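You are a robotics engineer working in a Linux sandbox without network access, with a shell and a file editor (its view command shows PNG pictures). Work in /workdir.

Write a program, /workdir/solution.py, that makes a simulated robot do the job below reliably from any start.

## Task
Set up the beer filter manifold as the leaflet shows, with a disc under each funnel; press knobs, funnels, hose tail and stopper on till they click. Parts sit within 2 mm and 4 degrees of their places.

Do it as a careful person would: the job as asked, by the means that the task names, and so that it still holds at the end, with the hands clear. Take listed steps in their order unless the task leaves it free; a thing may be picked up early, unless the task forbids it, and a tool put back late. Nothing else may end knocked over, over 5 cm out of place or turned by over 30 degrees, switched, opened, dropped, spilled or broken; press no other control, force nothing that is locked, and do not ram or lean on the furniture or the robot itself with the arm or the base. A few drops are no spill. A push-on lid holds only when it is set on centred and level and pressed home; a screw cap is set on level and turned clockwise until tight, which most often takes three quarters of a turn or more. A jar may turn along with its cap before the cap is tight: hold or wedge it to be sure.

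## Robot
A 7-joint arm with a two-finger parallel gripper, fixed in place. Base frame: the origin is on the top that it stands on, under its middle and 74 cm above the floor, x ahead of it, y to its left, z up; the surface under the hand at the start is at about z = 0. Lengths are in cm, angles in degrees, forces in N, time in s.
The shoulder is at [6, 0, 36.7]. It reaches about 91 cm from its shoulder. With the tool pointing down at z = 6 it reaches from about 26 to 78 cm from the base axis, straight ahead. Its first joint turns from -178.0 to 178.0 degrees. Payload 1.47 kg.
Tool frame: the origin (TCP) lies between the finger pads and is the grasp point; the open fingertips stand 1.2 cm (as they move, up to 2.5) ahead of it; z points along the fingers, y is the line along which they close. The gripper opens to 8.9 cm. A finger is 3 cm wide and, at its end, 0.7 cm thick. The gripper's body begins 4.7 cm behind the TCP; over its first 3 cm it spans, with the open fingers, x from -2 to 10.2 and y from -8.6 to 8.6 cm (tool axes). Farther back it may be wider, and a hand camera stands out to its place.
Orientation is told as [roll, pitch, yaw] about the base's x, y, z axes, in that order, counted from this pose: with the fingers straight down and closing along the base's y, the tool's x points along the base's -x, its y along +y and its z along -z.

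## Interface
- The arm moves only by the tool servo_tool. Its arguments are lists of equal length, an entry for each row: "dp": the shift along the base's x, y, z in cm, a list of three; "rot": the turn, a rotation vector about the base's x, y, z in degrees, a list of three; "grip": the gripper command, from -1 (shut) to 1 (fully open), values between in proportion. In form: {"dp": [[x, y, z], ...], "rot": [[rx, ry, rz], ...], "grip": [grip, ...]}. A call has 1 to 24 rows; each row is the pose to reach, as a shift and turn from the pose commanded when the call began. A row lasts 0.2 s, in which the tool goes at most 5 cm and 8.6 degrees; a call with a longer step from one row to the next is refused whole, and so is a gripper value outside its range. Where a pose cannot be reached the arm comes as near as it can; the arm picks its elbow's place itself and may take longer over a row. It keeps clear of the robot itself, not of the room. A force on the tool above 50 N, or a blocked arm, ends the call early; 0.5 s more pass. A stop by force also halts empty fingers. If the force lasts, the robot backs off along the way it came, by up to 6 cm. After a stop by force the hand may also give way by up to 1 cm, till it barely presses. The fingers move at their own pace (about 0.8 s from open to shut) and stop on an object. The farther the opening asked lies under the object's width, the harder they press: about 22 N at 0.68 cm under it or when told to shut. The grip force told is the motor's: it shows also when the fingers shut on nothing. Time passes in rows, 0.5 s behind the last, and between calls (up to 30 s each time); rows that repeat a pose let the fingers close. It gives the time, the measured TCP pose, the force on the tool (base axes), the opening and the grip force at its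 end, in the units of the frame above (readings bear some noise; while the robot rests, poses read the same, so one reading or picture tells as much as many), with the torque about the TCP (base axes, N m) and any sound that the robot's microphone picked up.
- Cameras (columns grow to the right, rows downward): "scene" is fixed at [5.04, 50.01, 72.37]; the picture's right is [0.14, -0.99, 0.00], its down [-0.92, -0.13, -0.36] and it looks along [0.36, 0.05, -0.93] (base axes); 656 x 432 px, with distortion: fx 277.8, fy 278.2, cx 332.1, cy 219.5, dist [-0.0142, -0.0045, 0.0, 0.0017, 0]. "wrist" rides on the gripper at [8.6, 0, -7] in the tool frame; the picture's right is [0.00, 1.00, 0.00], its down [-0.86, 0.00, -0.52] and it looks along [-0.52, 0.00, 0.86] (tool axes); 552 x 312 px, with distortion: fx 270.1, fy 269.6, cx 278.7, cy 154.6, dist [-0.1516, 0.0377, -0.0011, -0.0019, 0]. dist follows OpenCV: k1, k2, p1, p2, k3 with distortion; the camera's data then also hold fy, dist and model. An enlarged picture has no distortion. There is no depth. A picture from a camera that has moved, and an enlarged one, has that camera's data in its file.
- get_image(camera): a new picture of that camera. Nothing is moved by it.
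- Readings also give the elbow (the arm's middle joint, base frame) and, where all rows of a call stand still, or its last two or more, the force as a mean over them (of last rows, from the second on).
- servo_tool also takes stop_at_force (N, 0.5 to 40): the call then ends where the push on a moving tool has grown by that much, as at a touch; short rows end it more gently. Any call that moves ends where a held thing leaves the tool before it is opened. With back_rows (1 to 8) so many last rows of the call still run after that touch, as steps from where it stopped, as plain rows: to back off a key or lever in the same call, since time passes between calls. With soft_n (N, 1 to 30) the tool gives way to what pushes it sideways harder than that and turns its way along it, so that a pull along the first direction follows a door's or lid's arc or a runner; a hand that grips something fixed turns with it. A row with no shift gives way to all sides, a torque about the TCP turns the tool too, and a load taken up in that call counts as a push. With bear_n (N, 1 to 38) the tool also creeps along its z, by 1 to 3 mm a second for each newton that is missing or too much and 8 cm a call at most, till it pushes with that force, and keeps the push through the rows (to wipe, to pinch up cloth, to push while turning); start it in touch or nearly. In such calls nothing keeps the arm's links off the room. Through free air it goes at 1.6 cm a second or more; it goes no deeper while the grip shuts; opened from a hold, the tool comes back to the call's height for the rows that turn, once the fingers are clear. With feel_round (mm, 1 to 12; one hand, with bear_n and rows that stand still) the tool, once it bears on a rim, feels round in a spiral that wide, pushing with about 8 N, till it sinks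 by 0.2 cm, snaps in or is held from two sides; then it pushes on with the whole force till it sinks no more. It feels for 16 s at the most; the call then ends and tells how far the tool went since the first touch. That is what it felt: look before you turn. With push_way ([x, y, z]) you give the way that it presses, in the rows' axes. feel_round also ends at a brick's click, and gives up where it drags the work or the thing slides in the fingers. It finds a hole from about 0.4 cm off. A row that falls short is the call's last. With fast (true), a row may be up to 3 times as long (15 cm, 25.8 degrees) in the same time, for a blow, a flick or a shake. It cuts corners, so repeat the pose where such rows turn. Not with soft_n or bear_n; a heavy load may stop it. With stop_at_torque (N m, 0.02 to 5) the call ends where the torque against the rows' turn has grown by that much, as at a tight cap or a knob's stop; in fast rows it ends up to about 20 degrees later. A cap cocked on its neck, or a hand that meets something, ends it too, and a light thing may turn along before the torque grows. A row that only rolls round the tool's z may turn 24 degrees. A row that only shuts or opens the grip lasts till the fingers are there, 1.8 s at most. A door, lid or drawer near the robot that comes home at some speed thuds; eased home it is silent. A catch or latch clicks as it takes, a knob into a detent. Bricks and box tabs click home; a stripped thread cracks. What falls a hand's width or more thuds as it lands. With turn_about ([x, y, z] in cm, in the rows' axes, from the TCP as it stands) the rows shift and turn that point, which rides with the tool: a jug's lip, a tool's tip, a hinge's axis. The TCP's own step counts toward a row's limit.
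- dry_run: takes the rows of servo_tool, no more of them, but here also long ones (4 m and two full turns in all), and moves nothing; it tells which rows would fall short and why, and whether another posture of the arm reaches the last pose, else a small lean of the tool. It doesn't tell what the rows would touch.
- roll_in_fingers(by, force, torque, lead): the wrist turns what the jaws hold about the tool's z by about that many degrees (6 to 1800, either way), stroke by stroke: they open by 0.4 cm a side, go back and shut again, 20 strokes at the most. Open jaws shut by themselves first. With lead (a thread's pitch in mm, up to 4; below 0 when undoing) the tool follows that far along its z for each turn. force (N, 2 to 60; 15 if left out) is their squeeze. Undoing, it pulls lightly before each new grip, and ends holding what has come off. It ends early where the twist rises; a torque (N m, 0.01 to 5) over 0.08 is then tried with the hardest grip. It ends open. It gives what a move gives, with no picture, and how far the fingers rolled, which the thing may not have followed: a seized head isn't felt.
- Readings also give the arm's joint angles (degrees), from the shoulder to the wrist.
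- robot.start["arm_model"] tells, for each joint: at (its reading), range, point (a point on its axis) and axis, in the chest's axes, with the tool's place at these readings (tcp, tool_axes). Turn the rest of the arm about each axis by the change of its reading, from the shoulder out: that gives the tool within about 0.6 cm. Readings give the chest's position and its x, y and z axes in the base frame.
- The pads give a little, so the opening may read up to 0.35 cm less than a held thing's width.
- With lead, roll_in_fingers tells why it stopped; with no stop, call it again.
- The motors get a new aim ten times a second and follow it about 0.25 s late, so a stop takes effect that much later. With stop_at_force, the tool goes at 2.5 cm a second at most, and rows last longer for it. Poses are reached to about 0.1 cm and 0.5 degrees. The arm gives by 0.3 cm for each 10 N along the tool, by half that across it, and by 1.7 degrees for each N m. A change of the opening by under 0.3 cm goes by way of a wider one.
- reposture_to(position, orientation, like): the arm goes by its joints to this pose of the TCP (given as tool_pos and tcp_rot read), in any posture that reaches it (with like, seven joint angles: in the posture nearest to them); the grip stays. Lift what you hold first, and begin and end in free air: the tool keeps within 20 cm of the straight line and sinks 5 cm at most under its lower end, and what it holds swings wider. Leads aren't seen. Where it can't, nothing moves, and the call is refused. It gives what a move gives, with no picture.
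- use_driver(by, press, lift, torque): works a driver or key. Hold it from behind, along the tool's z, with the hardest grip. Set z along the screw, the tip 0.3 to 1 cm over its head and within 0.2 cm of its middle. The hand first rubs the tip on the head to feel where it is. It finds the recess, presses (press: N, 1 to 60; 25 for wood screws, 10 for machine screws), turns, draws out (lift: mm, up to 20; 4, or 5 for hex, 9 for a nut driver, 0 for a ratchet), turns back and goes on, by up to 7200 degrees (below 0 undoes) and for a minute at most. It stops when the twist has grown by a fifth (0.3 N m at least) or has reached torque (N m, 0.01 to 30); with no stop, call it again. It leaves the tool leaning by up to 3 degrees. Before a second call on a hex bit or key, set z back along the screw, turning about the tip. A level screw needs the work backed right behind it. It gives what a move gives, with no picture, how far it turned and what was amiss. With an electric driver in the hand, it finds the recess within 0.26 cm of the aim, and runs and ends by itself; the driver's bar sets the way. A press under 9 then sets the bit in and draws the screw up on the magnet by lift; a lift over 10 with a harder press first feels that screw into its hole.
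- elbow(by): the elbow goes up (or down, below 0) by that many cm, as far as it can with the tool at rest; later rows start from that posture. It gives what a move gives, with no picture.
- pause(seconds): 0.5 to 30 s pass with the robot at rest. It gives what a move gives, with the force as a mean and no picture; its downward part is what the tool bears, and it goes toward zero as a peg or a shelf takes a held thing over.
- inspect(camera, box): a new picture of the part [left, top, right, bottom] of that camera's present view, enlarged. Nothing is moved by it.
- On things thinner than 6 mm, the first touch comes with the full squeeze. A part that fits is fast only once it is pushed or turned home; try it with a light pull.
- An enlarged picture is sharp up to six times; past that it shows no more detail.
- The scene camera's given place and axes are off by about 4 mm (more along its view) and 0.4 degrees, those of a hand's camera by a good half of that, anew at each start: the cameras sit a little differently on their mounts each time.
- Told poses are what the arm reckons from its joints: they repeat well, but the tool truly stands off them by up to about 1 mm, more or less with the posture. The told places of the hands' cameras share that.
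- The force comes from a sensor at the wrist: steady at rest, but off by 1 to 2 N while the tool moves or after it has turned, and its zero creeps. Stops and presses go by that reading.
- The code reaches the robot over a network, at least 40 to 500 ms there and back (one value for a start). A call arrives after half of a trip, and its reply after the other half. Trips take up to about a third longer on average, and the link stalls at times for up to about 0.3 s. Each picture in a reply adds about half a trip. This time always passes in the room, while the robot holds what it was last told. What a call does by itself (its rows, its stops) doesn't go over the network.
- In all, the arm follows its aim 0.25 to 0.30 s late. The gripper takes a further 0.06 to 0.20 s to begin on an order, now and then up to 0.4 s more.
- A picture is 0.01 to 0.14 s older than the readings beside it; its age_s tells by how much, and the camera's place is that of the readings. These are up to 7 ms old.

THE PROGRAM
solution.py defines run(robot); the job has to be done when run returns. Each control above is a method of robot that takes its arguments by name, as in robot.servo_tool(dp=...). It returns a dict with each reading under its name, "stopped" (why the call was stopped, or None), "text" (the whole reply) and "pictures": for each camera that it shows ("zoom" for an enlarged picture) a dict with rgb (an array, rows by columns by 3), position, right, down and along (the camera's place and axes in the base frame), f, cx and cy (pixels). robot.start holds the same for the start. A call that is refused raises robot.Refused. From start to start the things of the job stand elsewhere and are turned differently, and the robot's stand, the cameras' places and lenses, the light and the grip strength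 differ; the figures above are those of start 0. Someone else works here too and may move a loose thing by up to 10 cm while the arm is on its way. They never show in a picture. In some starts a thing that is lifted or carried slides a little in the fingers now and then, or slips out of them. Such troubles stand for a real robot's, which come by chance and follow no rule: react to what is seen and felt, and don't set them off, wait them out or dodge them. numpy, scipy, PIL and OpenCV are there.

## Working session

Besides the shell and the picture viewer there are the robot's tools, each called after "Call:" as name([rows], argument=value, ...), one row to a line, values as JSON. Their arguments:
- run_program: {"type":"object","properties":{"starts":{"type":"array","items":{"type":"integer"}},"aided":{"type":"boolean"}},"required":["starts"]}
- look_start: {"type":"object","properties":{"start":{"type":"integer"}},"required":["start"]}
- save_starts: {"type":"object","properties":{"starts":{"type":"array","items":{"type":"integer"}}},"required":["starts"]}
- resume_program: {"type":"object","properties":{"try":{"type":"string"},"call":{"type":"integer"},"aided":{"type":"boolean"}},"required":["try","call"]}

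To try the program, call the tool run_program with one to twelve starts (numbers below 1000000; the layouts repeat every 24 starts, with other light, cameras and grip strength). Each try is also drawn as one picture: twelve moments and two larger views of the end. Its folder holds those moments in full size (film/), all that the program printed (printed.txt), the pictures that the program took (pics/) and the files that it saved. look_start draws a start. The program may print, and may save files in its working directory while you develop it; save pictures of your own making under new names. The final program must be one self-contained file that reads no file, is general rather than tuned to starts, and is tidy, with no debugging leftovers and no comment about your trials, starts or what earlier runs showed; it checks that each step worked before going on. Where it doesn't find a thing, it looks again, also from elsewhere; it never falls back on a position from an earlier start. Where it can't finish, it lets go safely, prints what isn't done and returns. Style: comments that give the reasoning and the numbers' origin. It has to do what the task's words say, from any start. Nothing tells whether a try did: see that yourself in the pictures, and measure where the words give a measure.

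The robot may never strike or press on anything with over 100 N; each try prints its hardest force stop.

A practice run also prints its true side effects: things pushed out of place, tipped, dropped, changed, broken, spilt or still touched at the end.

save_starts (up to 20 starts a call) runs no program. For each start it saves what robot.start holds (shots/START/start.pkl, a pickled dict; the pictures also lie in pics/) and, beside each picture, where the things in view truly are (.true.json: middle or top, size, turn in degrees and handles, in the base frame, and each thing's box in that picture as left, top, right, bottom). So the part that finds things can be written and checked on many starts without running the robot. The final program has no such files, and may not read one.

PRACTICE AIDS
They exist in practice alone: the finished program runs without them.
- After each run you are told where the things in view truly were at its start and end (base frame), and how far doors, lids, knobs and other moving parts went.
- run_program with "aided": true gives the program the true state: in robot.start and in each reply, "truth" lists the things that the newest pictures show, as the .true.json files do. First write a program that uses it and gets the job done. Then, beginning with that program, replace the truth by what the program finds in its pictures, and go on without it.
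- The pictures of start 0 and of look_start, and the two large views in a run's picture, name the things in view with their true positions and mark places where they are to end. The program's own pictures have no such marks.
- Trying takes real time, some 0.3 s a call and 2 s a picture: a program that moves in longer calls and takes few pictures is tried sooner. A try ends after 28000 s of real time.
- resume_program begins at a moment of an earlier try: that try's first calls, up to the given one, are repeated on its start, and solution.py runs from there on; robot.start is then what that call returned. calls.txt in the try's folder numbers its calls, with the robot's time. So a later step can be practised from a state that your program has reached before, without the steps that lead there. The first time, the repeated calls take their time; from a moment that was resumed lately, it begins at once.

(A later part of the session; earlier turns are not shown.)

```bash
cd /workdir && cat src/f_plan.py && cat dev/build.sh && cat dev/sub.py
```

```text
TABLE = box(Pose(), (-200, -200, -10), (200, 200, 0), 0)
CLUTTER = box(Pose(), (-200, -200, -10), (200, 200, 5), 0)  # ways keep above this, in case a part has been moved
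TOUCH = 4.0  # N: the force reading is off by up to 2 while the tool moves
ROOM = 1.3  # how much wider than a part the fingers open for it
LEANS = [0] + [sign * lean for lean in (6, 13, 25, 40, 55, 70, 90, 115, 135) for sign in (1, -1)]
JOINT_STEPS = np.array([2, 2, 2, 2, 4, 4, 6.0])  # degrees by which each joint moves the hand some 2 cm
LOOK_BACK = 10.0  # from this far behind a grasp, the part shows in the middle of the picture
HOVER = 3.0  # a carried part arrives this high over its seat's rim, as it may have slid down in the fingers


class Grasp:
    """A way to hold a part: the tool's pose in the part's frame, the width between the pads, and its worth."""

    def __init__(self, kind, tool, width, worth=0.0):
        self.kind, self.tool, self.width, self.worth = kind, tool, width, worth

    def balls(self):
        """The held part, in the tool's frame."""
        return placed(self.kind.balls(), [self.tool.inverse()])[0]


def working_hand(width):
    """The hand both shut on that width and opened for it."""
    return np.vstack([hand_balls(width), hand_balls(width + ROOM)])


def spun(pose, degrees):
    """The same place and axis, turned about that axis by so much from where its y is level."""
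    return Pose(pose.place, turn(UP * bearing(pose.axis)) @ turn([0, angle(pose.axis, UP), 0]) @ turn(UP * degrees))


def room(tools, balls, blocks):
    """The least gap that the balls keep from the blocks, at each of the tool's poses."""
    return clearances(placed(balls, tools), blocks).min(1)


def grasps(kind, lean, ends):
    """The grasps with the fingers at this lean to the part's axis that fit at both ends of a trip.

    An end is the part's pose there, the blocks that are there whichever way the hand is turned, and the gap to keep.
    """
    axes, depths = hand((0, 0, 0), 0, lean).axes, np.arange(-0.5, 1.6, 0.05)
    for (rank, (width, low, high)), x in itertools.product(enumerate(kind.grips), (0, -0.6, 0.6, -1.1, 1.1, -1.3, 1.3) if lean else [0]):
        # The middle of the gripped stretch comes at x on the pad (3 cm wide), and at some depth from the tip.
        along = np.linspace(low - high, high - low, 21) / 2
        cover = np.minimum(1.5 - np.abs(x + along * axes[2, 0]), depths[:, None] - along * axes[2, 2])
        firmness = np.clip(cover / 0.5, 0, 1).mean(1) * (high - low)
        tools = [Pose(UP * (low + high) / 2 - axes @ [x, 0, fingertip(width) - depth], axes) for depth in depths]
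        spare = room(tools, hand_balls(width + 0.8), drums(Pose(), kind.bulk, 0.1))
        for pose, blocks, gap in ends:
            sides = [room([frame @ tool for tool in tools], working_hand(width), blocks) for frame in (spun(pose, 0), spun(pose, 180))]
            spare = np.minimum(spare, np.maximum(*sides) - gap)
        # Pad that is left beyond the stretch keeps hold of a part that slides.
        reserve = depths + (high - low) / 2 * abs(axes[2, 2])
        worth = np.sqrt(firmness) + 0.3 * np.minimum(spare, 0.3) + 0.2 * np.minimum(reserve, 1.6)
        worth[(spare < 0) | (firmness < min(0.25, (high - low) ** 2 / 6))] = -np.inf
        # A part that is held askew or at the pad's edge turns more easily when it is pressed.
        doubt = 1.2 * rank + 0.2 * abs(x) + (0.25 + 0.007 * abs(lean) if lean else 0)
        if np.isfinite(worth.max()):
            yield Grasp(kind, tools[worth.argmax()], width, worth.max() - doubt)


def backed(tool, distance):
    """The tool drawn back from a grasp, between its own way and straight up, with the part between the fingers' planes."""
    return tool.shifted(distance * unit(UP - tool.axes[:, 1] * tool.axes[2, 1] - tool.axis))


def outward(tool):
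    """The level direction in which the open fingers come off a part, toward the camera's side."""
    return level(bearing(tool.axes[:, 1]) + 90)


def comes_free(kind, pose, slide, blocks):
    """Can the part be slid that way and then lifted, without getting deeper into any block than it is?"""
    shifts = [slide * share for share in (0, 0.3, 0.6, 1)] + [slide + up * UP for up in (0.7, 1.5, 3, 4.5, 6)]
    gaps = clearances(placed(kind.balls(), [pose.shifted(shift) for shift in shifts]), blocks)
    # A block that it is deep in is a rack, and out of a rack's hole it comes straight up and in no other way.
    return np.where(gaps[0] < -0.9, not slide.any(), gaps.min(0) > np.minimum(gaps[0], 0) - 0.25).all()


def is_near(a, b):
    return np.linalg.norm(a.place - b.place) < 2 and np.trace(a.axes.T @ b.axes) > 2.8  # turned by under 26 degrees


class Stance:
    """A pose to work at, the pose and joints with which the arm arrives for it, the room round the hand, and its worth."""

    def __init__(self, tool, arrival, joints, gap, worth):
        self.tool, self.arrival, self.joints, self.gap, self.worth = tool, arrival, joints, gap, worth
        self.slide = np.zeros(3)  # how the hand draws a part out from under something before it lifts it


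class Trip:
    """How a part gets to a goal: the grasp, and the stances in which it is taken and left."""

    def __init__(self, thing, goal, grasp, pick, place):
        self.thing, self.goal, self.grasp, self.pick, self.place = thing, goal, grasp, pick, place
        self.worth, self.station = grasp.worth + pick.worth + place.worth, None


class Planner:
    """Chooses poses and ways that the arm reaches and that keep clear of the blocks."""

    def __init__(self, arm):
        self.arm, self.kinematics, self.failed = arm, arm.kinematics, []

    def forearm_room(self, joints, blocks):
        return clearances(self.kinematics.link_balls(joints), [block for block in blocks if block not in ROBOT_STAND] + [TABLE]).min(1)

    def best(self, ways, balls, blocks, least, merits=0.0):
        """Of the ways (each a list of tool poses, from the work to where the arm arrives), the best stance, if any."""
        if not ways:
            return None
        gaps = room([pose for way in ways for pose in way], balls, blocks).reshape(len(ways), -1).min(1)
        worth = 0.5 * np.minimum(gaps, 1) + 0.08 * np.minimum(gaps, 4) + merits
        worth -= [sum(is_near(way[0], tool) or is_near(way[-1], tool) for tool in self.failed) for way in ways]
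        chosen = np.flatnonzero(gaps > least)
        if not len(chosen):
            return None
        joints, reached = self.kinematics.solve([ways[i][-1] for i in chosen])
        deepest, also = self.kinematics.solve([ways[i][0] for i in chosen], joints)
        low, high = self.kinematics.limits.T
        play = np.minimum(np.minimum(joints, deepest) - low, high - np.maximum(joints, deepest)).min(1)
        worth = worth[chosen] + 0.02 * np.minimum(play, 15) - np.abs(joints - self.arm.joints).sum(1) / 2500 - np.abs(joints[:, 2]) / 300
        worth[~reached | ~also | (self.forearm_room(deepest, blocks) < 0.5) | (np.abs(deepest - joints).max(1) > 40)] = -np.inf
        i = worth.argmax()
        way = ways[chosen[i]]
        return Stance(way[0], way[-1], joints[i], gaps[chosen[i]], worth[i]) if np.isfinite(worth[i]) else None

    def stance(self, pose, grasp, blocks, taking=False, slide=0.0):
        """The best turn of the hand round the part's axis, to bring the part to that pose or to take it from there."""
        kind, balls = grasp.kind, working_hand(grasp.width)
        tools = [spun(pose, a) @ grasp.tool for a in range(0, 360, 10)]
        tools = [tool for tool, gap in zip(tools, room(tools, balls, [TABLE]))
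                 if gap > 0.1 and tool.axis[2] < 0.05 and abs(tool.axes[2, 1]) < 0.36]
        if tools:
            tools = [tool for tool, gap in zip(tools, room(tools, balls, blocks))
                     if gap > 0 and (not slide or comes_free(kind, pose, slide * outward(tool), blocks))]
        ways, merits, screens = [], [], screens_near(blocks, pose.place) if taking and tools else []
        for tool in tools:
            out = tool.shifted(slide * outward(tool))
            arrival = backed(out, LOOK_BACK) if taking else out.shifted(UP * (kind.entry + HOVER))
            ways.append([tool, tool.shifted(slide / 2 * outward(tool))] + [out.shifted(UP * up) for up in (0, 1.5, 3.5, 6)]
                        + [backed(out, far) for far in (2, 4.5, 7)] + [arrival])
            is_hidden = is_screened(kind.middle(pose)[None] + 0.4 * UP, self.arm.camera(backed(out, 4)).place, screens)[0]
            merits.append(-0.5 * (angle(tool.axis, -UP) / 60) ** 1.5 - 1.5 * abs(tool.axes[2, 1]) - 0.5 * is_hidden)
        stance = self.best(ways, balls, blocks, 0.0, np.array(merits))
        if stance:
            stance.slide = slide * outward(stance.tool)
        return stance

    def trip(self, thing, goal, seat_blocks, blocks, slide=0.0):
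        """The best trip that brings the part to the goal, or None."""
        if not slide and not comes_free(thing.kind, thing.pose, np.zeros(3), blocks):
            return None
        # A disc on the table is so thin that the fingertips have to come closer to it.
        ends, best = [(thing.pose, [TABLE], 0.12 if thing.kind is DISC else 0.2), (goal, seat_blocks + [TABLE], 0.1)], None
        if apart(thing.middle, goal.place) < 3:
            ends.append((thing.pose, seat_blocks + [TABLE], 0.02))
        for lean in LEANS:
            for grasp in grasps(thing.kind, lean, ends):
                # No two stances are worth more than 2 together.
                pick = (best is None or grasp.worth + 2 > best.worth) and self.stance(thing.pose, grasp, blocks + seat_blocks, True, slide)
                place = pick and self.stance(goal, grasp, blocks)
                if place and (best is None or grasp.worth + pick.worth + place.worth > best.worth):
                    best = Trip(thing, goal, grasp, pick, place)
            if best and lean <= 0 and angle(thing.pose.axis, goal.axis) < 5 and min(best.pick.gap, best.place.gap) > 0.3:
                break
        return best

    def viewpoint(self, point, distance, heading, blocks, lean=15):
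        """A stance from which the point shows above the fingers, as near that heading and lean as may be."""
        ways, merits, lines = [], [], []
        for swerve, slant, far in itertools.product(range(-180, 180, 20), {lean, 5, 30}, (distance, distance + 8)):
            tool = hand((0, 0, 0), heading + swerve, slant)
            camera = self.arm.camera(tool)
            sight = far * camera.axes @ unit([0, -0.2, 1])
            ways.append([tool.shifted(point - sight - camera.place)])
            merits.append(-abs(swerve) / 100 - abs(slant - lean) / 50 - (far - distance) / 20)
            lines.append(np.c_[point - np.outer(np.linspace(0.3, 1, 15), sight), np.ones(15)])
        hidden = clearances(np.array(lines), blocks).min(1) < 0
        return self.best(ways, self.swept(), blocks + [TABLE], 2.0, np.array(merits) - 3 * hidden)

    def swept(self):
        balls = hand_balls(max(self.arm.gap, 0))
        return np.vstack([balls, self.arm.load.balls()]) if self.arm.load else balls

    def spare_room(self, poses, ends, blocks):
        """By how much the hand and its load keep more than 3 cm from the blocks, at each pose of a way between two ends."""
        gaps, places = room([*ends, *poses], self.swept(), blocks + [CLUTTER]), np.array([pose.place for pose in poses])
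        # Close to either end there is only as much room as the end itself has.
        wanted = np.min([gap - 0.3 + 0.25 * np.linalg.norm(places - end.place, axis=1) for end, gap in zip(ends, gaps)], axis=0)
        return gaps[2:] - np.minimum(wanted, 3)

    def room_along(self, corners, blocks):
        """The room to spare on a way that runs straight, in joint angles, from corner to corner."""
        joints = np.vstack([np.linspace(a, b, int((np.abs(b - a) / JOINT_STEPS).max()) + 2) for a, b in zip(corners, corners[1:])])
        poses, forearm = self.kinematics.poses(joints), self.forearm_room(joints, blocks)
        return min(self.spare_room(poses, (poses[0], poses[-1]), blocks).min(), forearm.min() - min(1, forearm[0], forearm[-1]) + 0.3)

    def way(self, goal, joints, blocks):
        """Joint angles of the corners of the lowest clear way from here to the goal."""
        start, best = self.arm.joints, (-np.inf, None)
        for height in (0, 13, 18, 24, 31, 38, 45):
            for inward in (False, True):
                ends = [Pose([*end.place[:2], max(end.place[2], height)], end.axes) for end in (self.arm.tool, goal)]
                if inward:
                    radii = [apart(end.place, SHOULDER) for end in ends]
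                    ends = [end.shifted(level(bearing(end.place - SHOULDER)) * (np.clip(r, 36, 46) - r)) for end, r in zip(ends, radii)]
                tops = self.kinematics.solve(ends, np.array([start, joints]))[0]  # as near as the arm comes will do
                corners = [start, *[top for top, end in zip(tops, (start, joints)) if np.abs(top - end).max() > 2], joints]
                spare = self.room_along(corners, blocks)
                if spare >= 0:
                    return corners
                best = max(best, (spare, corners), key=lambda pair: pair[0])
        if best[0] < -1.5:
            # From a little higher up, or to another goal, there may be one.
            self.failed.append(goal)
            self.arm.shift(6 * UP, 1.0, stop_at_force=TOUCH)
            raise Setback("there is no clear way")
        return best[1]

    def travel(self, goal, joints, blocks):
        corners = self.way(goal, joints, blocks)
        # In pieces, so that the arm's own way between them keeps to the one that was checked; short ones keep a load slow.
        piece = JOINT_STEPS * (6 if self.arm.load else 22)
        steps = np.vstack([np.linspace(a, b, int((np.abs(b - a) / piece).max()) + 2)[1:] for a, b in zip(corners, corners[1:])])
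        for step, pose in zip(steps, self.kinematics.poses(steps)[:-1] + [goal]):
            try:
                arrived = self.arm.by_joints(step, pose)
            except Refusal:
                # It found no way past itself. On the same way in rows, it picks its elbow's place anew.
                arrived = self.arm.rows(self.kinematics.poses(np.linspace(self.arm.joints, step, 72))[1:-1] + [pose])
            if not arrived:
                self.failed.append(goal)
                raise Setback("the arm was stopped on its way")

    def carry(self, lane, goal, joints, blocks):
        """Bring the load to the goal above the lane's points, slowly and as low as is clear. False if that can't be done.

        A part that slips out then lands close by, and gently.
        """
        arm = self.arm
        length = np.cumsum([0, *np.linalg.norm(np.diff(lane, axis=0), axis=1)])
        shares = np.linspace(0, 1, int(max(length[-1] / 1.9, abs(joints - arm.joints)[3:].max() / 5)) + 2)
        points = np.array([np.interp(shares * length[-1], length, column) for column in lane.T]).T
        # The hand is turned as on the joints' straight way, so that the wrist stays within its stops.
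        seeds = arm.joints + np.outer(shares, joints - arm.joints)
        places, axes = self.kinematics.forward(seeds)[:2]
        swerves = wrap(bearing((points - SHOULDER).T) - bearing((places - SHOULDER).T))
        flat, heights = [Pose(*both) for both in zip(points, turn(np.outer(swerves, UP)) @ axes)], np.arange(7.0, 45)
        clear = self.spare_room([pose.shifted(z * UP) for pose in flat for z in heights], (arm.aim, goal), blocks).reshape(len(flat), -1) >= 0
        needed = [arm.aim.place[2], *heights[clear.argmax(1)][1:-1], goal.place[2]]
        # It climbs and sinks no more steeply than 2 in 1, except over the ends.
        climbs = (needed - 2 * np.abs(shares - shares[:, None]) * max(length[-1], len(shares) / 2)).max(1)
        poses = [pose.shifted(z * UP) for pose, z in zip(flat, climbs)]
        seeds[:, 0] += swerves
        postures, reached = self.kinematics.solve(poses, seeds)
        # In rows the arm picks its elbow's place itself, so the forearm needs room to spare.
        if not (clear.any(1) & reached).all() or self.forearm_room(postures, blocks).min() < 2 or np.abs(np.diff(postures, axis=0)).max() > 25:
            return False
        return arm.rows(through([arm.aim, *poses], 2.0)) and arm.line(goal)
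#!/bin/bash
# usage: build.sh [final]
cd /workdir; python - "$@" <<'PY'
import glob,sys
parts=[open(f).read().strip('\n') for f in sorted(glob.glob('src/*.py'))]
s='\n\n\n'.join(parts)+'\n'
if 'final' not in sys.argv: s+=open('dev/hooks.py').read()
for extra in sys.argv[1:]:
    if extra.endswith('.py'): s+=open(extra).read()
open('solution.py','w').write(s); compile(s,'solution.py','exec'); print(len(s.splitlines()),'lines')
PY
def sub(f,*pairs):
    f='/workdir/src/'+f if '/' not in f else f
    s=open(f).read()
    for a,b in pairs:
        assert s.count(a)==1,(f,a,s.count(a)); s=s.replace(a,b)
    open(f,'w').write(s)
```

```bash
cd /workdir && cat src/g_bench.py && cat src/c_parts.py
```

```text
UNEXPLORED = box(Pose(), (-200, -200, 0), (200, 200, 31), 0)  # nothing on the table is taller than the leaflet


def ground_room(spots, blocks):
    """How far each spot on the table, and the air above it, is from the blocks."""
    return room([Pose(spot) for spot in spots], np.array([[0, 0, z, 0] for z in (1, 4, 8, 16)], float), blocks)


class Bench:
    """What is known of the table and the things on it, and the looks that keep it up to date."""

    def __init__(self, arm, planner):
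        self.arm, self.planner, self.stations, self.manifold = arm, planner, manifold_stations(), None
        self.fixtures, self.racks, self.loose, self.doubted = [UNEXPLORED], [], [], []
        self.table, self.home, self.sweeps = None, None, 0  # home is where the manifold was first measured

    def surroundings(self, *but):
        loose = [block for thing in self.loose if thing not in but for block in thing.blocks()]
        return ROBOT_STAND + POST + self.fixtures + self.racks + loose

    def manifold_blocks(self, pose, *but):
        return manifold_frame_blocks(pose) + [block for station in self.stations if station not in but for block in station.blocks(pose)]

    def blocks(self, *but):
        return self.surroundings(*but) + (self.manifold_blocks(self.manifold, *but) if self.manifold else [])

    def can_shift(self, shift):
        """Can the manifold be drawn that way without meeting anything or leaving the table?"""
        points = np.array(list(itertools.product(np.arange(-18.6, 19), np.arange(-6, 6.1), np.arange(0.4, 19, 1.5))))
        points = points[np.min([block.distance(points) for block in self.manifold_blocks(Pose())], axis=0) < 0]
        balls = placed(np.c_[points, np.full(len(points), 0.7)], [self.manifold.shifted(shift * t) for t in np.linspace(0, 1, 12)])
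        gaps = clearances(balls, self.surroundings())
        return (gaps.min(0) > np.minimum(gaps[0] - 0.1, 0.3)).all() and self.table.distance(balls[-1, :, :3]).max() < -3

    def pieces(self):
        return [piece for station in self.stations for piece in station.pieces(Pose())]

    def missing(self, kind):
        """How many parts of the kind are neither on the manifold nor known to be on the table."""
        wanted = sum(taken is kind for station in self.stations for taken, _ in station.takes[station.filled:])
        return wanted - sum(thing.kind is kind for thing in self.loose)

    def go(self, pose, joints):
        if not (self.arm.load and self.planner.carry(self.lane(self.arm.aim.place, pose.place), pose, joints, self.blocks())):
            self.planner.travel(pose, joints, self.blocks())

    def lane(self, start, end):
        """Points on the table from start to end, where a part that slipped out would be easiest to get back."""
        spots = np.array([(x, y, 0.0) for x, y in grid(range(-9, 73, 3), range(-66, 67, 3)) if 24 < apart((x, y), SHOULDER) < 68])
        spots = np.vstack([start * [1, 1, 0], end * [1, 1, 0], spots])
        stand, manifold, anything = (ground_room(spots, blocks) for blocks in (ROBOT_STAND, manifold_frame_blocks(self.manifold), self.blocks()))
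        # What rolls off the table or under the robot's plate is lost, and what rolls under the pipe nearly so.
        lost = np.maximum(np.minimum(-self.table.distance(spots), stand), 0)
        risk = 1 + 40 * np.exp(-lost / 5) + 12 * np.exp(-manifold / 4) + 4 * np.exp(-anything / 3)
        lengths = cdist(spots, spots) + 1e-3
        # Longer steps are a last resort, for ends beyond the grid.
        costs = lengths * (risk + risk[:, None]) * np.where(lengths < 7, 1, lengths)
        before, chosen = dijkstra(costs, indices=1, return_predecessors=True)[1], [0]
        while chosen[-1] != 1:
            chosen.append(before[chosen[-1]])
        return spots[chosen]

    def views_of(self, point, span, distance, headings, lean=15):
        """Pictures of the point and that much (cm) round it, from as near those headings as may be."""
        views = []
        for heading in headings:
            stance = self.planner.viewpoint(point, distance, heading, self.blocks(), lean)
            if stance is None:
                raise Setback("there is nowhere to look from")
            self.go(stance.arrival, stance.joints)
            views.append(self.arm.close_view(point, span))
        return views

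    def sweep(self):
        """Pictures of all the table within reach, from an arc round the robot that differs from the last one."""
        radius, offset = ((40, 0), (44, 9), (38, -5))[self.sweeps % 3]
        views, size = [], np.tile(self.arm.lens["rgb"].shape[1::-1], 2)
        self.sweeps += 1
        for i, heading in enumerate(offset + np.arange(-108, 109, 18) * (1 if self.arm.joints[0] < 0 else -1)):
            tool = hand(SHOULDER + radius * level(heading) + 45 * UP, heading + 90, 18)
            self.go(tool, self.arm.kinematics.solve([tool])[0][0])
            self.fixtures, self.racks, self.loose = [UNEXPLORED], [], []
            # The picture's wide side lies along the reach. Its inner half needs only every other stop.
            views += [self.arm.enlarged(size * [left, 0.045, left + 0.507, 0.552]) for left in (0.428, 0.138)[:2 - i % 2]]
        return views

    def survey(self):
        """Find everything afresh."""
        chart = Chart(self.sweep())
        balance(self.arm.rig, chart.views)
        table = find_table(chart)
        leaflet, manifold = find_leaflet(chart, table), find_manifold(chart, self.pieces())
        if self.home is None:
            self.arm.rig.error = Pose()
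            manifold = calibrate(self.arm.rig, chart.views, self.pieces(), manifold)
        manifold, score = fit(chart.views, self.pieces(), manifold, (0.5, 0.5, FIXED), (FIXED, FIXED, 1), 0.4)
        if leaflet is None or score < LIKELY:
            raise Setback("the leaflet or the manifold did not show")
        self.manifold, self.table, self.fixtures = manifold, table, leaflet_blocks(leaflet)
        self.racks = find_racks(chart, self.blocks())
        self.add_parts(chart)
        if self.home is None:
            # Close views from all sides tell the camera's mounting, which the fine work rests on.
            middle, outward = manifold.place + 8 * UP, bearing(manifold.place - SHOULDER)
            views = self.views_of(middle, 7, 16, outward + np.array([0, 90, -90, 180]), lean=0)
            views += self.views_of(middle, 9, 18, outward + np.array([90, -90]), lean=30)
            self.manifold = self.home = calibrate(self.arm.rig, views + chart.views, self.pieces(), manifold)

    def add_parts(self, chart, near=None):
        # Those that are easiest to tell come first, and rule out their places for the others.
        for kind in (FUNNEL, LID, DISC, KNOB, TAIL, HEAD, STOPPER):
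            if self.missing(kind) > 0:
                for thing in find_parts(chart, kind, self.missing(kind), self.table, self.blocks(), self.racks, near, self.doubted):
                    self.loose.append(grounded(thing, thing.middle + 40 * UP, 0.6))
                    self.fixtures += self.loose[-1].stand()

    def look_round(self, point):
        """Bring the loose parts near the point up to date."""
        spot = np.array([point[0], point[1], 2.0])
        views = self.views_of(spot, 15, 38, bearing(spot - SHOULDER) + np.array([70, 0, -70]))
        for thing in [thing for thing in self.loose if apart(thing.middle, spot) < 12]:
            seen = refine(views, thing, self.blocks(thing), 0.5)
            if seen.score < SURE or not seen.is_like(thing, 0.7):
                self.loose.remove(thing)
        self.add_parts(Chart(views), spot)

    def look_under(self):
        """Look aslant under the pipe and under the robot's plate, where a small part may have rolled."""
        side = bearing(self.manifold.axes[:, 1])
        looks = [(self.manifold.apply([x, 0, 1]), side + back) for back in (0, 180) for x in (-13, -4.7, 4.7, 13)]
        looks += [(np.array([x, y, 1.0]), heading) for x, y, heading in ((13, -6, 0), (13, 6, 0), (12, 18, 30), (3, 20, 90), (-8, 20, 80))]
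        views = []
        for point, heading in looks:
            with contextlib.suppress(Setback):
                views += self.views_of(point, 8, 26, [heading], lean=-25)
        self.add_parts(Chart(views))

    def close_look(self, thing):
        """The part as it shows from here, or None if it isn't where it was."""
        view, blocks = self.arm.close_view(thing.middle, thing.kind.shape.bound + 1.2), self.blocks(thing)
        screens = screens_near(blocks, thing.middle)
        if not thing.shows_in(view, screens):
            return thing
        # From afar, the two ends of a knob or a stopper look alike. A disc's ends are alike.
        poses = [thing.pose] + [thing.pose.turned(180 * thing.pose.axes[:, 0], thing.middle)] * (thing.kind is not DISC)
        guesses = [thing] + [scan(view.reduced(thing.middle, 12), thing.kind, pose, 1.5, screens) for pose in poses]
        seen = max((refine([view], guess, blocks) for guess in guesses), key=lambda other: other.score + 0.05 * other.is_like(thing, 9, 90))
        return grounded(seen, view.camera.place, 0.35) if seen.score > LIKELY else None

    def realign(self, spot):
        """Correct the manifold's place and turn by a wide view round that spot of it, as work may have shifted it."""
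        about, held = spot + 6 * UP, self.arm.load_pieces()
        views = [self.arm.close_view(self.manifold.apply(about), 14)]
        guess = slid(views, self.pieces(), self.manifold, about, held)[0]
        pose, score = fit(views, self.pieces(), guess, (0.5, 0.5, FIXED), (FIXED, FIXED, 1), 0.4, about, held)
        if score > max(LIKELY, 0.1 + match(views, [(shape, self.manifold @ own) for shape, own in self.pieces()], held)):
            self.manifold = pose

    def locate(self, station, view):
        """Correct the manifold's place by what the view shows of the station; False if it isn't there."""
        held, about = self.arm.load_pieces(), station.seat(Pose()).place
        pose, score = max((fit([view], station.pieces(Pose()), self.manifold, (0.5, 0.5, FIXED), [FIXED] * 3, reach, about, held)
                           for reach in (0.3, 0.9)), key=lambda pair: pair[1])
        if score > LIKELY:
            self.manifold = pose
        return score > LIKELY

    def is_unmoved(self, station):
        """Does the manifold round the station still show where it was measured?"""
        view = self.arm.close_view(station.seat(self.manifold).place, 12)
        pieces = [piece for other in self.stations if apart(other.spot, station.spot) < 12 for piece in other.pieces(self.manifold)]
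        return match([view], pieces, self.arm.load_pieces()) > 0.25

    def on_station(self, station, layer, views):
        """The station's part of that layer as the views show it, in its seat or on its rim, and whether it is seated."""
        kind, seat = station.takes[layer][0], station.seat(self.manifold, layer)
        screens, middle = station.pieces(self.manifold)[:layer + 1] + self.arm.load_pieces(), kind.middle(seat)
        # It may be in, on top of the rim, or caught on one side. The seat's own rings would mislead a fit from one start.
        caught = [seat.shifted(UP * kind.entry / 2).turned(6 * level(a), middle) for a in range(0, 360, 60)]
        coarse = views[0].reduced(middle, 20)
        guesses = sorted((scan(coarse, kind, pose, 1.5, screens) for pose in [seat, seat.shifted(UP * kind.entry), *caught]),
                         key=lambda guess: -guess.score)
        fits = [fit(views, [(kind.shape, Pose())], pose, [0.5] * 3, [5] * 3, 0.25, kind.shape.middle, screens)
                for pose in [seat] + [guess.pose for guess in guesses[:4]]]
        things = [Thing(kind, pose, score * max(colour_match(view, kind, pose) for view in views)) for pose, score in fits]

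        def is_seated(thing):
            # Caught on one side, a part tilts by 5 degrees or more. Its size tells its height only roughly,
            # so its place is read off at the seat's height.
            spot = views[0].at_height(views[0].pixels(thing.middle), middle[2])
            return thing.score > LIKELY and thing.tilt < 2.5 and abs(thing.middle[2] - middle[2]) < kind.entry / 2 and apart(spot, middle) < 0.35

        best = max(things, key=lambda thing: thing.score + 0.06 * is_seated(thing))
        return best, is_seated(best)

    def is_ready(self, station, view):
        """Does the view show a socket's next seat free, and the part that it is on in its place?"""
        layer = station.filled
        return station.fitting is not SOCKET or (self.on_station(station, layer, [view])[0].score < SURE
                                                 and (layer == 0 or self.on_station(station, layer - 1, [view])[1]))

    def inspect(self, station, layer):
        """Go and look at the station's part of that layer from two sides, aslant, so that a tilt shows."""
        kind, seat = station.takes[layer][0], station.seat(self.manifold, layer)
        headings = bearing(self.arm.tool.axes[:, 1]) + np.array([90, 180])
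        views = self.views_of(kind.middle(seat), kind.shape.bound + 1.5, 19 + kind.shape.height / 2, headings, lean=-10)
        self.realign(station.spot)
        return self.on_station(station, layer, views[::-1])

    def clear_ground(self, near, *but):
        """The spot within easy reach, and well in from the table's edge, that has most room round it."""
        spots = np.array([SHOULDER + r * level(a) for r in range(38, 58, 4) for a in range(-100, 101, 4)])
        spots = spots[self.table.distance(spots) < -13]
        return spots[np.argmax(np.minimum(ground_room(spots, self.blocks(*but)), 13) - 0.06 * np.linalg.norm(spots - near, axis=1))]
class Block:
    """An obstacle: a box, or a cylinder round its own z, and the margin that its doubtful place asks for."""

    def __init__(self, pose, half, margin, is_round=False):
        self.pose, self.half, self.margin, self.is_round = pose, np.array(half, float), margin, is_round

    def distance(self, points):
        out = np.abs(self.pose.local(points))
        if self.is_round:
            out = np.stack([np.hypot(out[..., 0], out[..., 1]), out[..., 2]], -1) - self.half[1:]
        else:
            out = out - self.half
        return np.linalg.norm(np.maximum(out, 0), axis=-1) + np.minimum(out.max(-1), 0) - self.margin

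    def hides(self, points, eye):
        """Which of the points (own frame) does the block hide from the eye?"""
        ways = eye - points + 1e-9
        enter, leave = np.sort([(-self.half - points) / ways, (self.half - points) / ways], axis=0)
        if self.is_round:
            flat = (ways[:, :2] ** 2).sum(1)
            nearest = -(points * ways)[:, :2].sum(1) / flat
            chord = np.sqrt(np.maximum(nearest ** 2 + (self.half[0] ** 2 - (points[:, :2] ** 2).sum(1)) / flat, 0))
            enter[:, 0], leave[:, 0] = nearest - chord, nearest + chord
        return np.minimum(leave.min(1), 1) > np.maximum(enter.max(1), 0)


def screens_near(blocks, point):
    """The blocks that may hide what is round the point, as the camera looks down at 40 degrees or more."""
    return [(block, block.pose) for block in blocks
            if block.distance(point) < 2 + 1.2 * (block.pose.place[2] + np.abs(block.pose.axes[2]) @ block.half)]


def box(pose, low, high, margin):
    low, high = np.array(low, float), np.array(high, float)
    return Block(pose @ Pose((low + high) / 2), (high - low) / 2, margin)


def drums(pose, sizes, margin):
    """Cylinders round the pose's z, each given by radius, lower end and upper end."""
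    return [Block(pose @ Pose((0, 0, (low + high) / 2)), (r, r, (high - low) / 2), margin, True) for r, low, high in sizes]


def placed(balls, poses):
    """The balls at each of the poses: an array of poses by balls by 4."""
    places, axes = np.array([p.place for p in poses]), np.array([p.axes for p in poses])
    centres = balls[:, :3] @ axes.transpose(0, 2, 1) + places[:, None]
    return np.concatenate([centres, np.broadcast_to(balls[:, 3:], centres.shape[:2] + (1,))], -1)


def clearances(balls, blocks):
    """The least gap between each set of balls and each block: an array of sets by blocks."""
    low, high = (balls[..., :3] - balls[..., 3:]).min((0, 1)), (balls[..., :3] + balls[..., 3:]).max((0, 1))
    gaps = np.full((len(balls), len(blocks)), 99.0)
    for i, block in enumerate(blocks):
        if np.linalg.norm(block.pose.place - np.clip(block.pose.place, low, high)) < np.linalg.norm(block.half) + 5:
            gaps[:, i] = (block.distance(balls[..., :3]) - balls[..., 3]).min(1)
    return gaps


class Kind:
    """A sort of part.

    bulk: cylinders that enclose it (radius, from, to). grips: the stretches that the pads can hold
    (width, from, to), the best first. tilts: the angles of its axis at which it can rest on a table.
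    rises: the heights at which it may stand upright, on the table, in its rack or on its pedestal.
    entry: how far it goes into or over its seat.
    """

    def __init__(self, name, colour, shape, bulk, grips, tilts, rises, entry, clicks):
        self.name, self.colour, self.shape, self.bulk, self.grips = name, colour, shape, bulk, grips
        self.tilts, self.rises, self.entry, self.clicks = tilts, rises, entry, clicks

    def resting(self, spot, tilt, heading=0.0):
        """Its pose on the table with its middle over the spot and its top leaning toward the heading."""
        axes = turn([0, 0, heading]) @ turn([0, tilt, 0])
        pose = Pose(np.array([spot[0], spot[1], 0.0]) - axes @ self.shape.middle * [1, 1, 0], axes)
        return pose.shifted(-UP * self.lowest(pose))

    def lowest(self, pose):
        r, z = self.shape.section.T
        return pose.place[2] + (z * pose.axis[2] - r * np.hypot(*pose.axis[:2])).min()

    def middle(self, pose):
        return pose.apply(self.shape.middle)

    def balls(self, least=0.0):
        """Balls (x, y, z, radius) that stand for it, or for what is wider than that radius, in clearance tests."""
        return np.array([[*level(a)[:2] * (r - 0.3), z, 0.3] for r, low, high in self.bulk if r > least
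                         for z in np.linspace(low + 0.3, high - 0.3, int((high - low) / 2) + 2) for a in range(0, 360, 45)])


# All sections are in cm, measured from close pictures of the parts from several sides.
KNOB = Kind("valve knob", "green",
            Shape([(0, 1.1), (0.41, 1.1), (0.41, 0.12), (0.53, 0), (1.2, 0), (1.21, 1.87), (1.08, 2), (0, 2)], unseen=(1,), inner=0.6),
            bulk=[(1.2, 0, 2)], grips=[(2.4, 0, 1.9)], tilts=(0, 90, 180), rises=(0,), entry=1.1, clicks=True)
TAIL = Kind("hose tail", "red",
            Shape([(0, 0), (0.5, 0), (0.59, 0.09), (0.59, 1.4), (1.04, 1.4), (1.04, 2.8), (0.56, 2.8), (0.46, 3.5),
                   (0.57, 3.5), (0.46, 4.2), (0.57, 4.2), (0.46, 4.9), (0, 4.9)], unseen=(1, 7, 9)),
            bulk=[(0.6, 0, 4.9), (1.05, 1.4, 2.8)], grips=[(2.1, 1.4, 2.8), (1.15, 2.9, 4.9), (1.2, 0, 1.3)],
            tilts=(0, 90), rises=(0, 1), entry=1.4, clicks=True)
STOPPER = Kind("stopper", "black",
               Shape([(0, 0), (0.5, 0), (0.59, 0.09), (0.59, 1.4), (1.03, 1.4), (1.03, 3.05), (0.9, 3.2), (0, 3.2)], unseen=(1,)),
               bulk=[(0.6, 0, 1.4), (1.05, 1.4, 3.2)], grips=[(2.1, 1.4, 3.1)], tilts=(0, 90, 180), rises=(0, 1),
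               entry=1.4, clicks=True)
HEAD = Kind("filter head", "steel",
            Shape([(0, 0), (0.7, 0), (0.8, 0.1), (0.8, 2.6), (1.4, 2.6), (1.4, 3), (2.4, 4), (2.4, 5.2), (2.31, 5.3),
                   (2.16, 5.3), (2.05, 5.18), (2.05, 4.97), (0, 4.97)], unseen=(1,)),
            bulk=[(0.8, 0, 2.6), (1.7, 2.6, 3.5), (2.4, 3.5, 5.3)], grips=[(4.8, 4, 5.25), (1.6, 0, 2.5)],
            tilts=(0, 70, 90, 180), rises=(0, 1), entry=2.6, clicks=False)
DISC = Kind("disc", "ivory", Shape([(0, 0), (1.98, 0), (1.98, 0.56), (0, 0.6)], inner=1),
            bulk=[(2, 0, 0.6)], grips=[(4.0, 0, 0.6)], tilts=(0,), rises=(1.8, 0), entry=0.3, clicks=False)
FUNNEL = Kind("funnel", "amber",
              Shape([(2.45, 0), (2.89, 0), (2.89, 1.4), (2.47, 1.4), (2.82, 6.8), (2.48, 6.8), (2.15, 1.4), (1.85, 1.4),
                     (1.85, 1), (2.45, 1)], unseen=(6, 7, 8, 9)),
              bulk=[(2.9, 0, 1.4), (2.8, 1.4, 6.8)], grips=[(5.6, 4.8, 6.8)], tilts=(0, 90, 180), rises=(0,), entry=0.8, clicks=True)
LID = Kind("lid", "blue",
           Shape([(0, 0), (2.29, 0), (2.4, 0.68), (2.9, 0.68), (2.9, 0.9), (2.8, 1), (0.8, 1), (0.8, 2.6), (0.6, 2.8), (0, 2.8)]),
           bulk=[(2.4, 0, 0.7), (2.9, 0.7, 1), (0.8, 1, 2.8)], grips=[(1.6, 1, 2.7), (5.8, 0.65, 1)], tilts=(0, 143, 180), rises=(0,),
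           entry=0.7, clicks=False)
KINDS = (KNOB, TAIL, STOPPER, HEAD, DISC, FUNNEL, LID)  # the order of the leaflet's steps

# The manifold's own round fittings, with heights over the table.
SOCKET = Shape([(0, 5.5), (1.4, 5.5), (1.4, 8.2), (1, 8.2), (0.84, 8), (0.84, 5.7), (0, 5.7)], unseen=(1, 5))
PORT = Shape([(0, 5.1), (1.15, 5.1), (1.15, 6.4), (0.78, 6.4), (0.63, 6.24), (0.63, 5.3), (0, 5.3)], unseen=(1, 5))
VALVE = Shape([(0, 2.1), (1.15, 2.1), (1.15, 4.7), (1.05, 4.8), (0.4, 4.8), (0.4, 5.78), (0.28, 5.9), (0, 5.9)])
PIPE = 1.5  # the radius of the pipe that joins them


class Station:
    """A fitting of the manifold, the parts that it takes (kind, height of the foot), and how many are on."""

    def __init__(self, name, fitting, x, y, takes):
        self.name, self.fitting, self.spot, self.takes, self.filled = name, fitting, np.array([x, y, 0.0]), takes, 0

    def wants(self):
        return self.takes[self.filled][0] if self.filled < len(self.takes) else None

    def seat(self, manifold, layer=None):
        return manifold @ Pose(self.spot + UP * self.takes[self.filled if layer is None else layer][1])

    def pieces(self, manifold):
        return [(self.fitting, manifold @ Pose(self.spot))] + [
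            (kind.shape, self.seat(manifold, layer)) for layer, (kind, _) in enumerate(self.takes[:self.filled])]

    def blocks(self, manifold):
        blocks = drums(manifold @ Pose(self.spot), [(self.fitting.radius, 2, 4.8 if self.fitting is VALVE else self.fitting.height)], 0.05)
        if self.fitting is VALVE:
            blocks += drums(manifold @ Pose(self.spot), [(0.4, 4.8, 5.9)], 0.05)
        for layer, (kind, _) in enumerate(self.takes[:self.filled]):
            blocks += drums(self.seat(manifold, layer), kind.bulk, 0.05)
        return blocks


def manifold_stations():
    """The manifold's frame lies on the table under its middle socket, with x toward the red port."""
    stack = [(HEAD, 5.6), (DISC, 10.58), (FUNNEL, 10.1), (LID, 16.22)]
    columns = (("left", -9.5), ("middle", 0.0), ("right", 9.5))
    return ([Station(f"{name} valve", VALVE, x, -5.2, [(KNOB, 4.8)]) for name, x in columns]
            + [Station("red port", PORT, 15.5, 0, [(TAIL, 5.0)]), Station("black port", PORT, -15.5, 0, [(STOPPER, 5.0)])]
            + [Station(f"{name} socket", SOCKET, x, 0, stack) for name, x in columns])


def manifold_frame_blocks(pose):
    """The pipe, the valves' arms and the two gabled end plates."""
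    blocks = [Block(pose @ Pose((0, 0, 3.7), turn([0, 90, 0])), (PIPE, PIPE, 18), 0.1, True)]
    blocks += [box(pose, (x - 0.7, -5, 2.8), (x + 0.7, 0, 4.4), 0.1) for x in (-9.5, 0, 9.5)]
    for x in (-18.1, 18.1):
        blocks += [box(pose, (x - 0.65, -y, 0), (x + 0.65, y, z), 0.1) for y, z in ((2.8, 6.3), (4.4, 5.2), (6.1, 3.6))]
    return blocks


# The robot's mounting plate on its foot, and its column; then the post on the plate's back corner.
ROBOT_STAND = ([box(Pose(), (-14, -13, 6.8), (13.85, 21.65, 10.2), 0.2)] + drums(Pose(), [(11.2, 0, 6.8)], 0.3)
               + drums(Pose(SHOULDER), [(6.5, 10, 36)], 0.5))
POST = drums(Pose((-10, 17, 0)), [(2.5, 10, 150)], 0.5)

RACKS = ((10.8, 3.6), (5.6, 2.4))  # half the length, and the height, of the heads' rack and of the small one
LEAFLET_SLOPE = np.radians(59.5)


def leaflet_blocks(pose):
    """The leaflet (42 by 35 cm), its prop, and the wall that it stands against."""
    face = pose @ Pose(axes=turn([0, -np.degrees(LEAFLET_SLOPE), 0]))
    return [box(face, (0, -21.1, -2), (35.5, 21.1, 0), 0.8), box(pose, (9, -21.1, 0), (24, 21.1, 15), 0.8),
            box(pose, (3, -21.1, 0), (24, 21.1, 5), 0.8), box(Pose(pose.place), (20, -200, 0), (40, 200, 200), 1.0)]
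```

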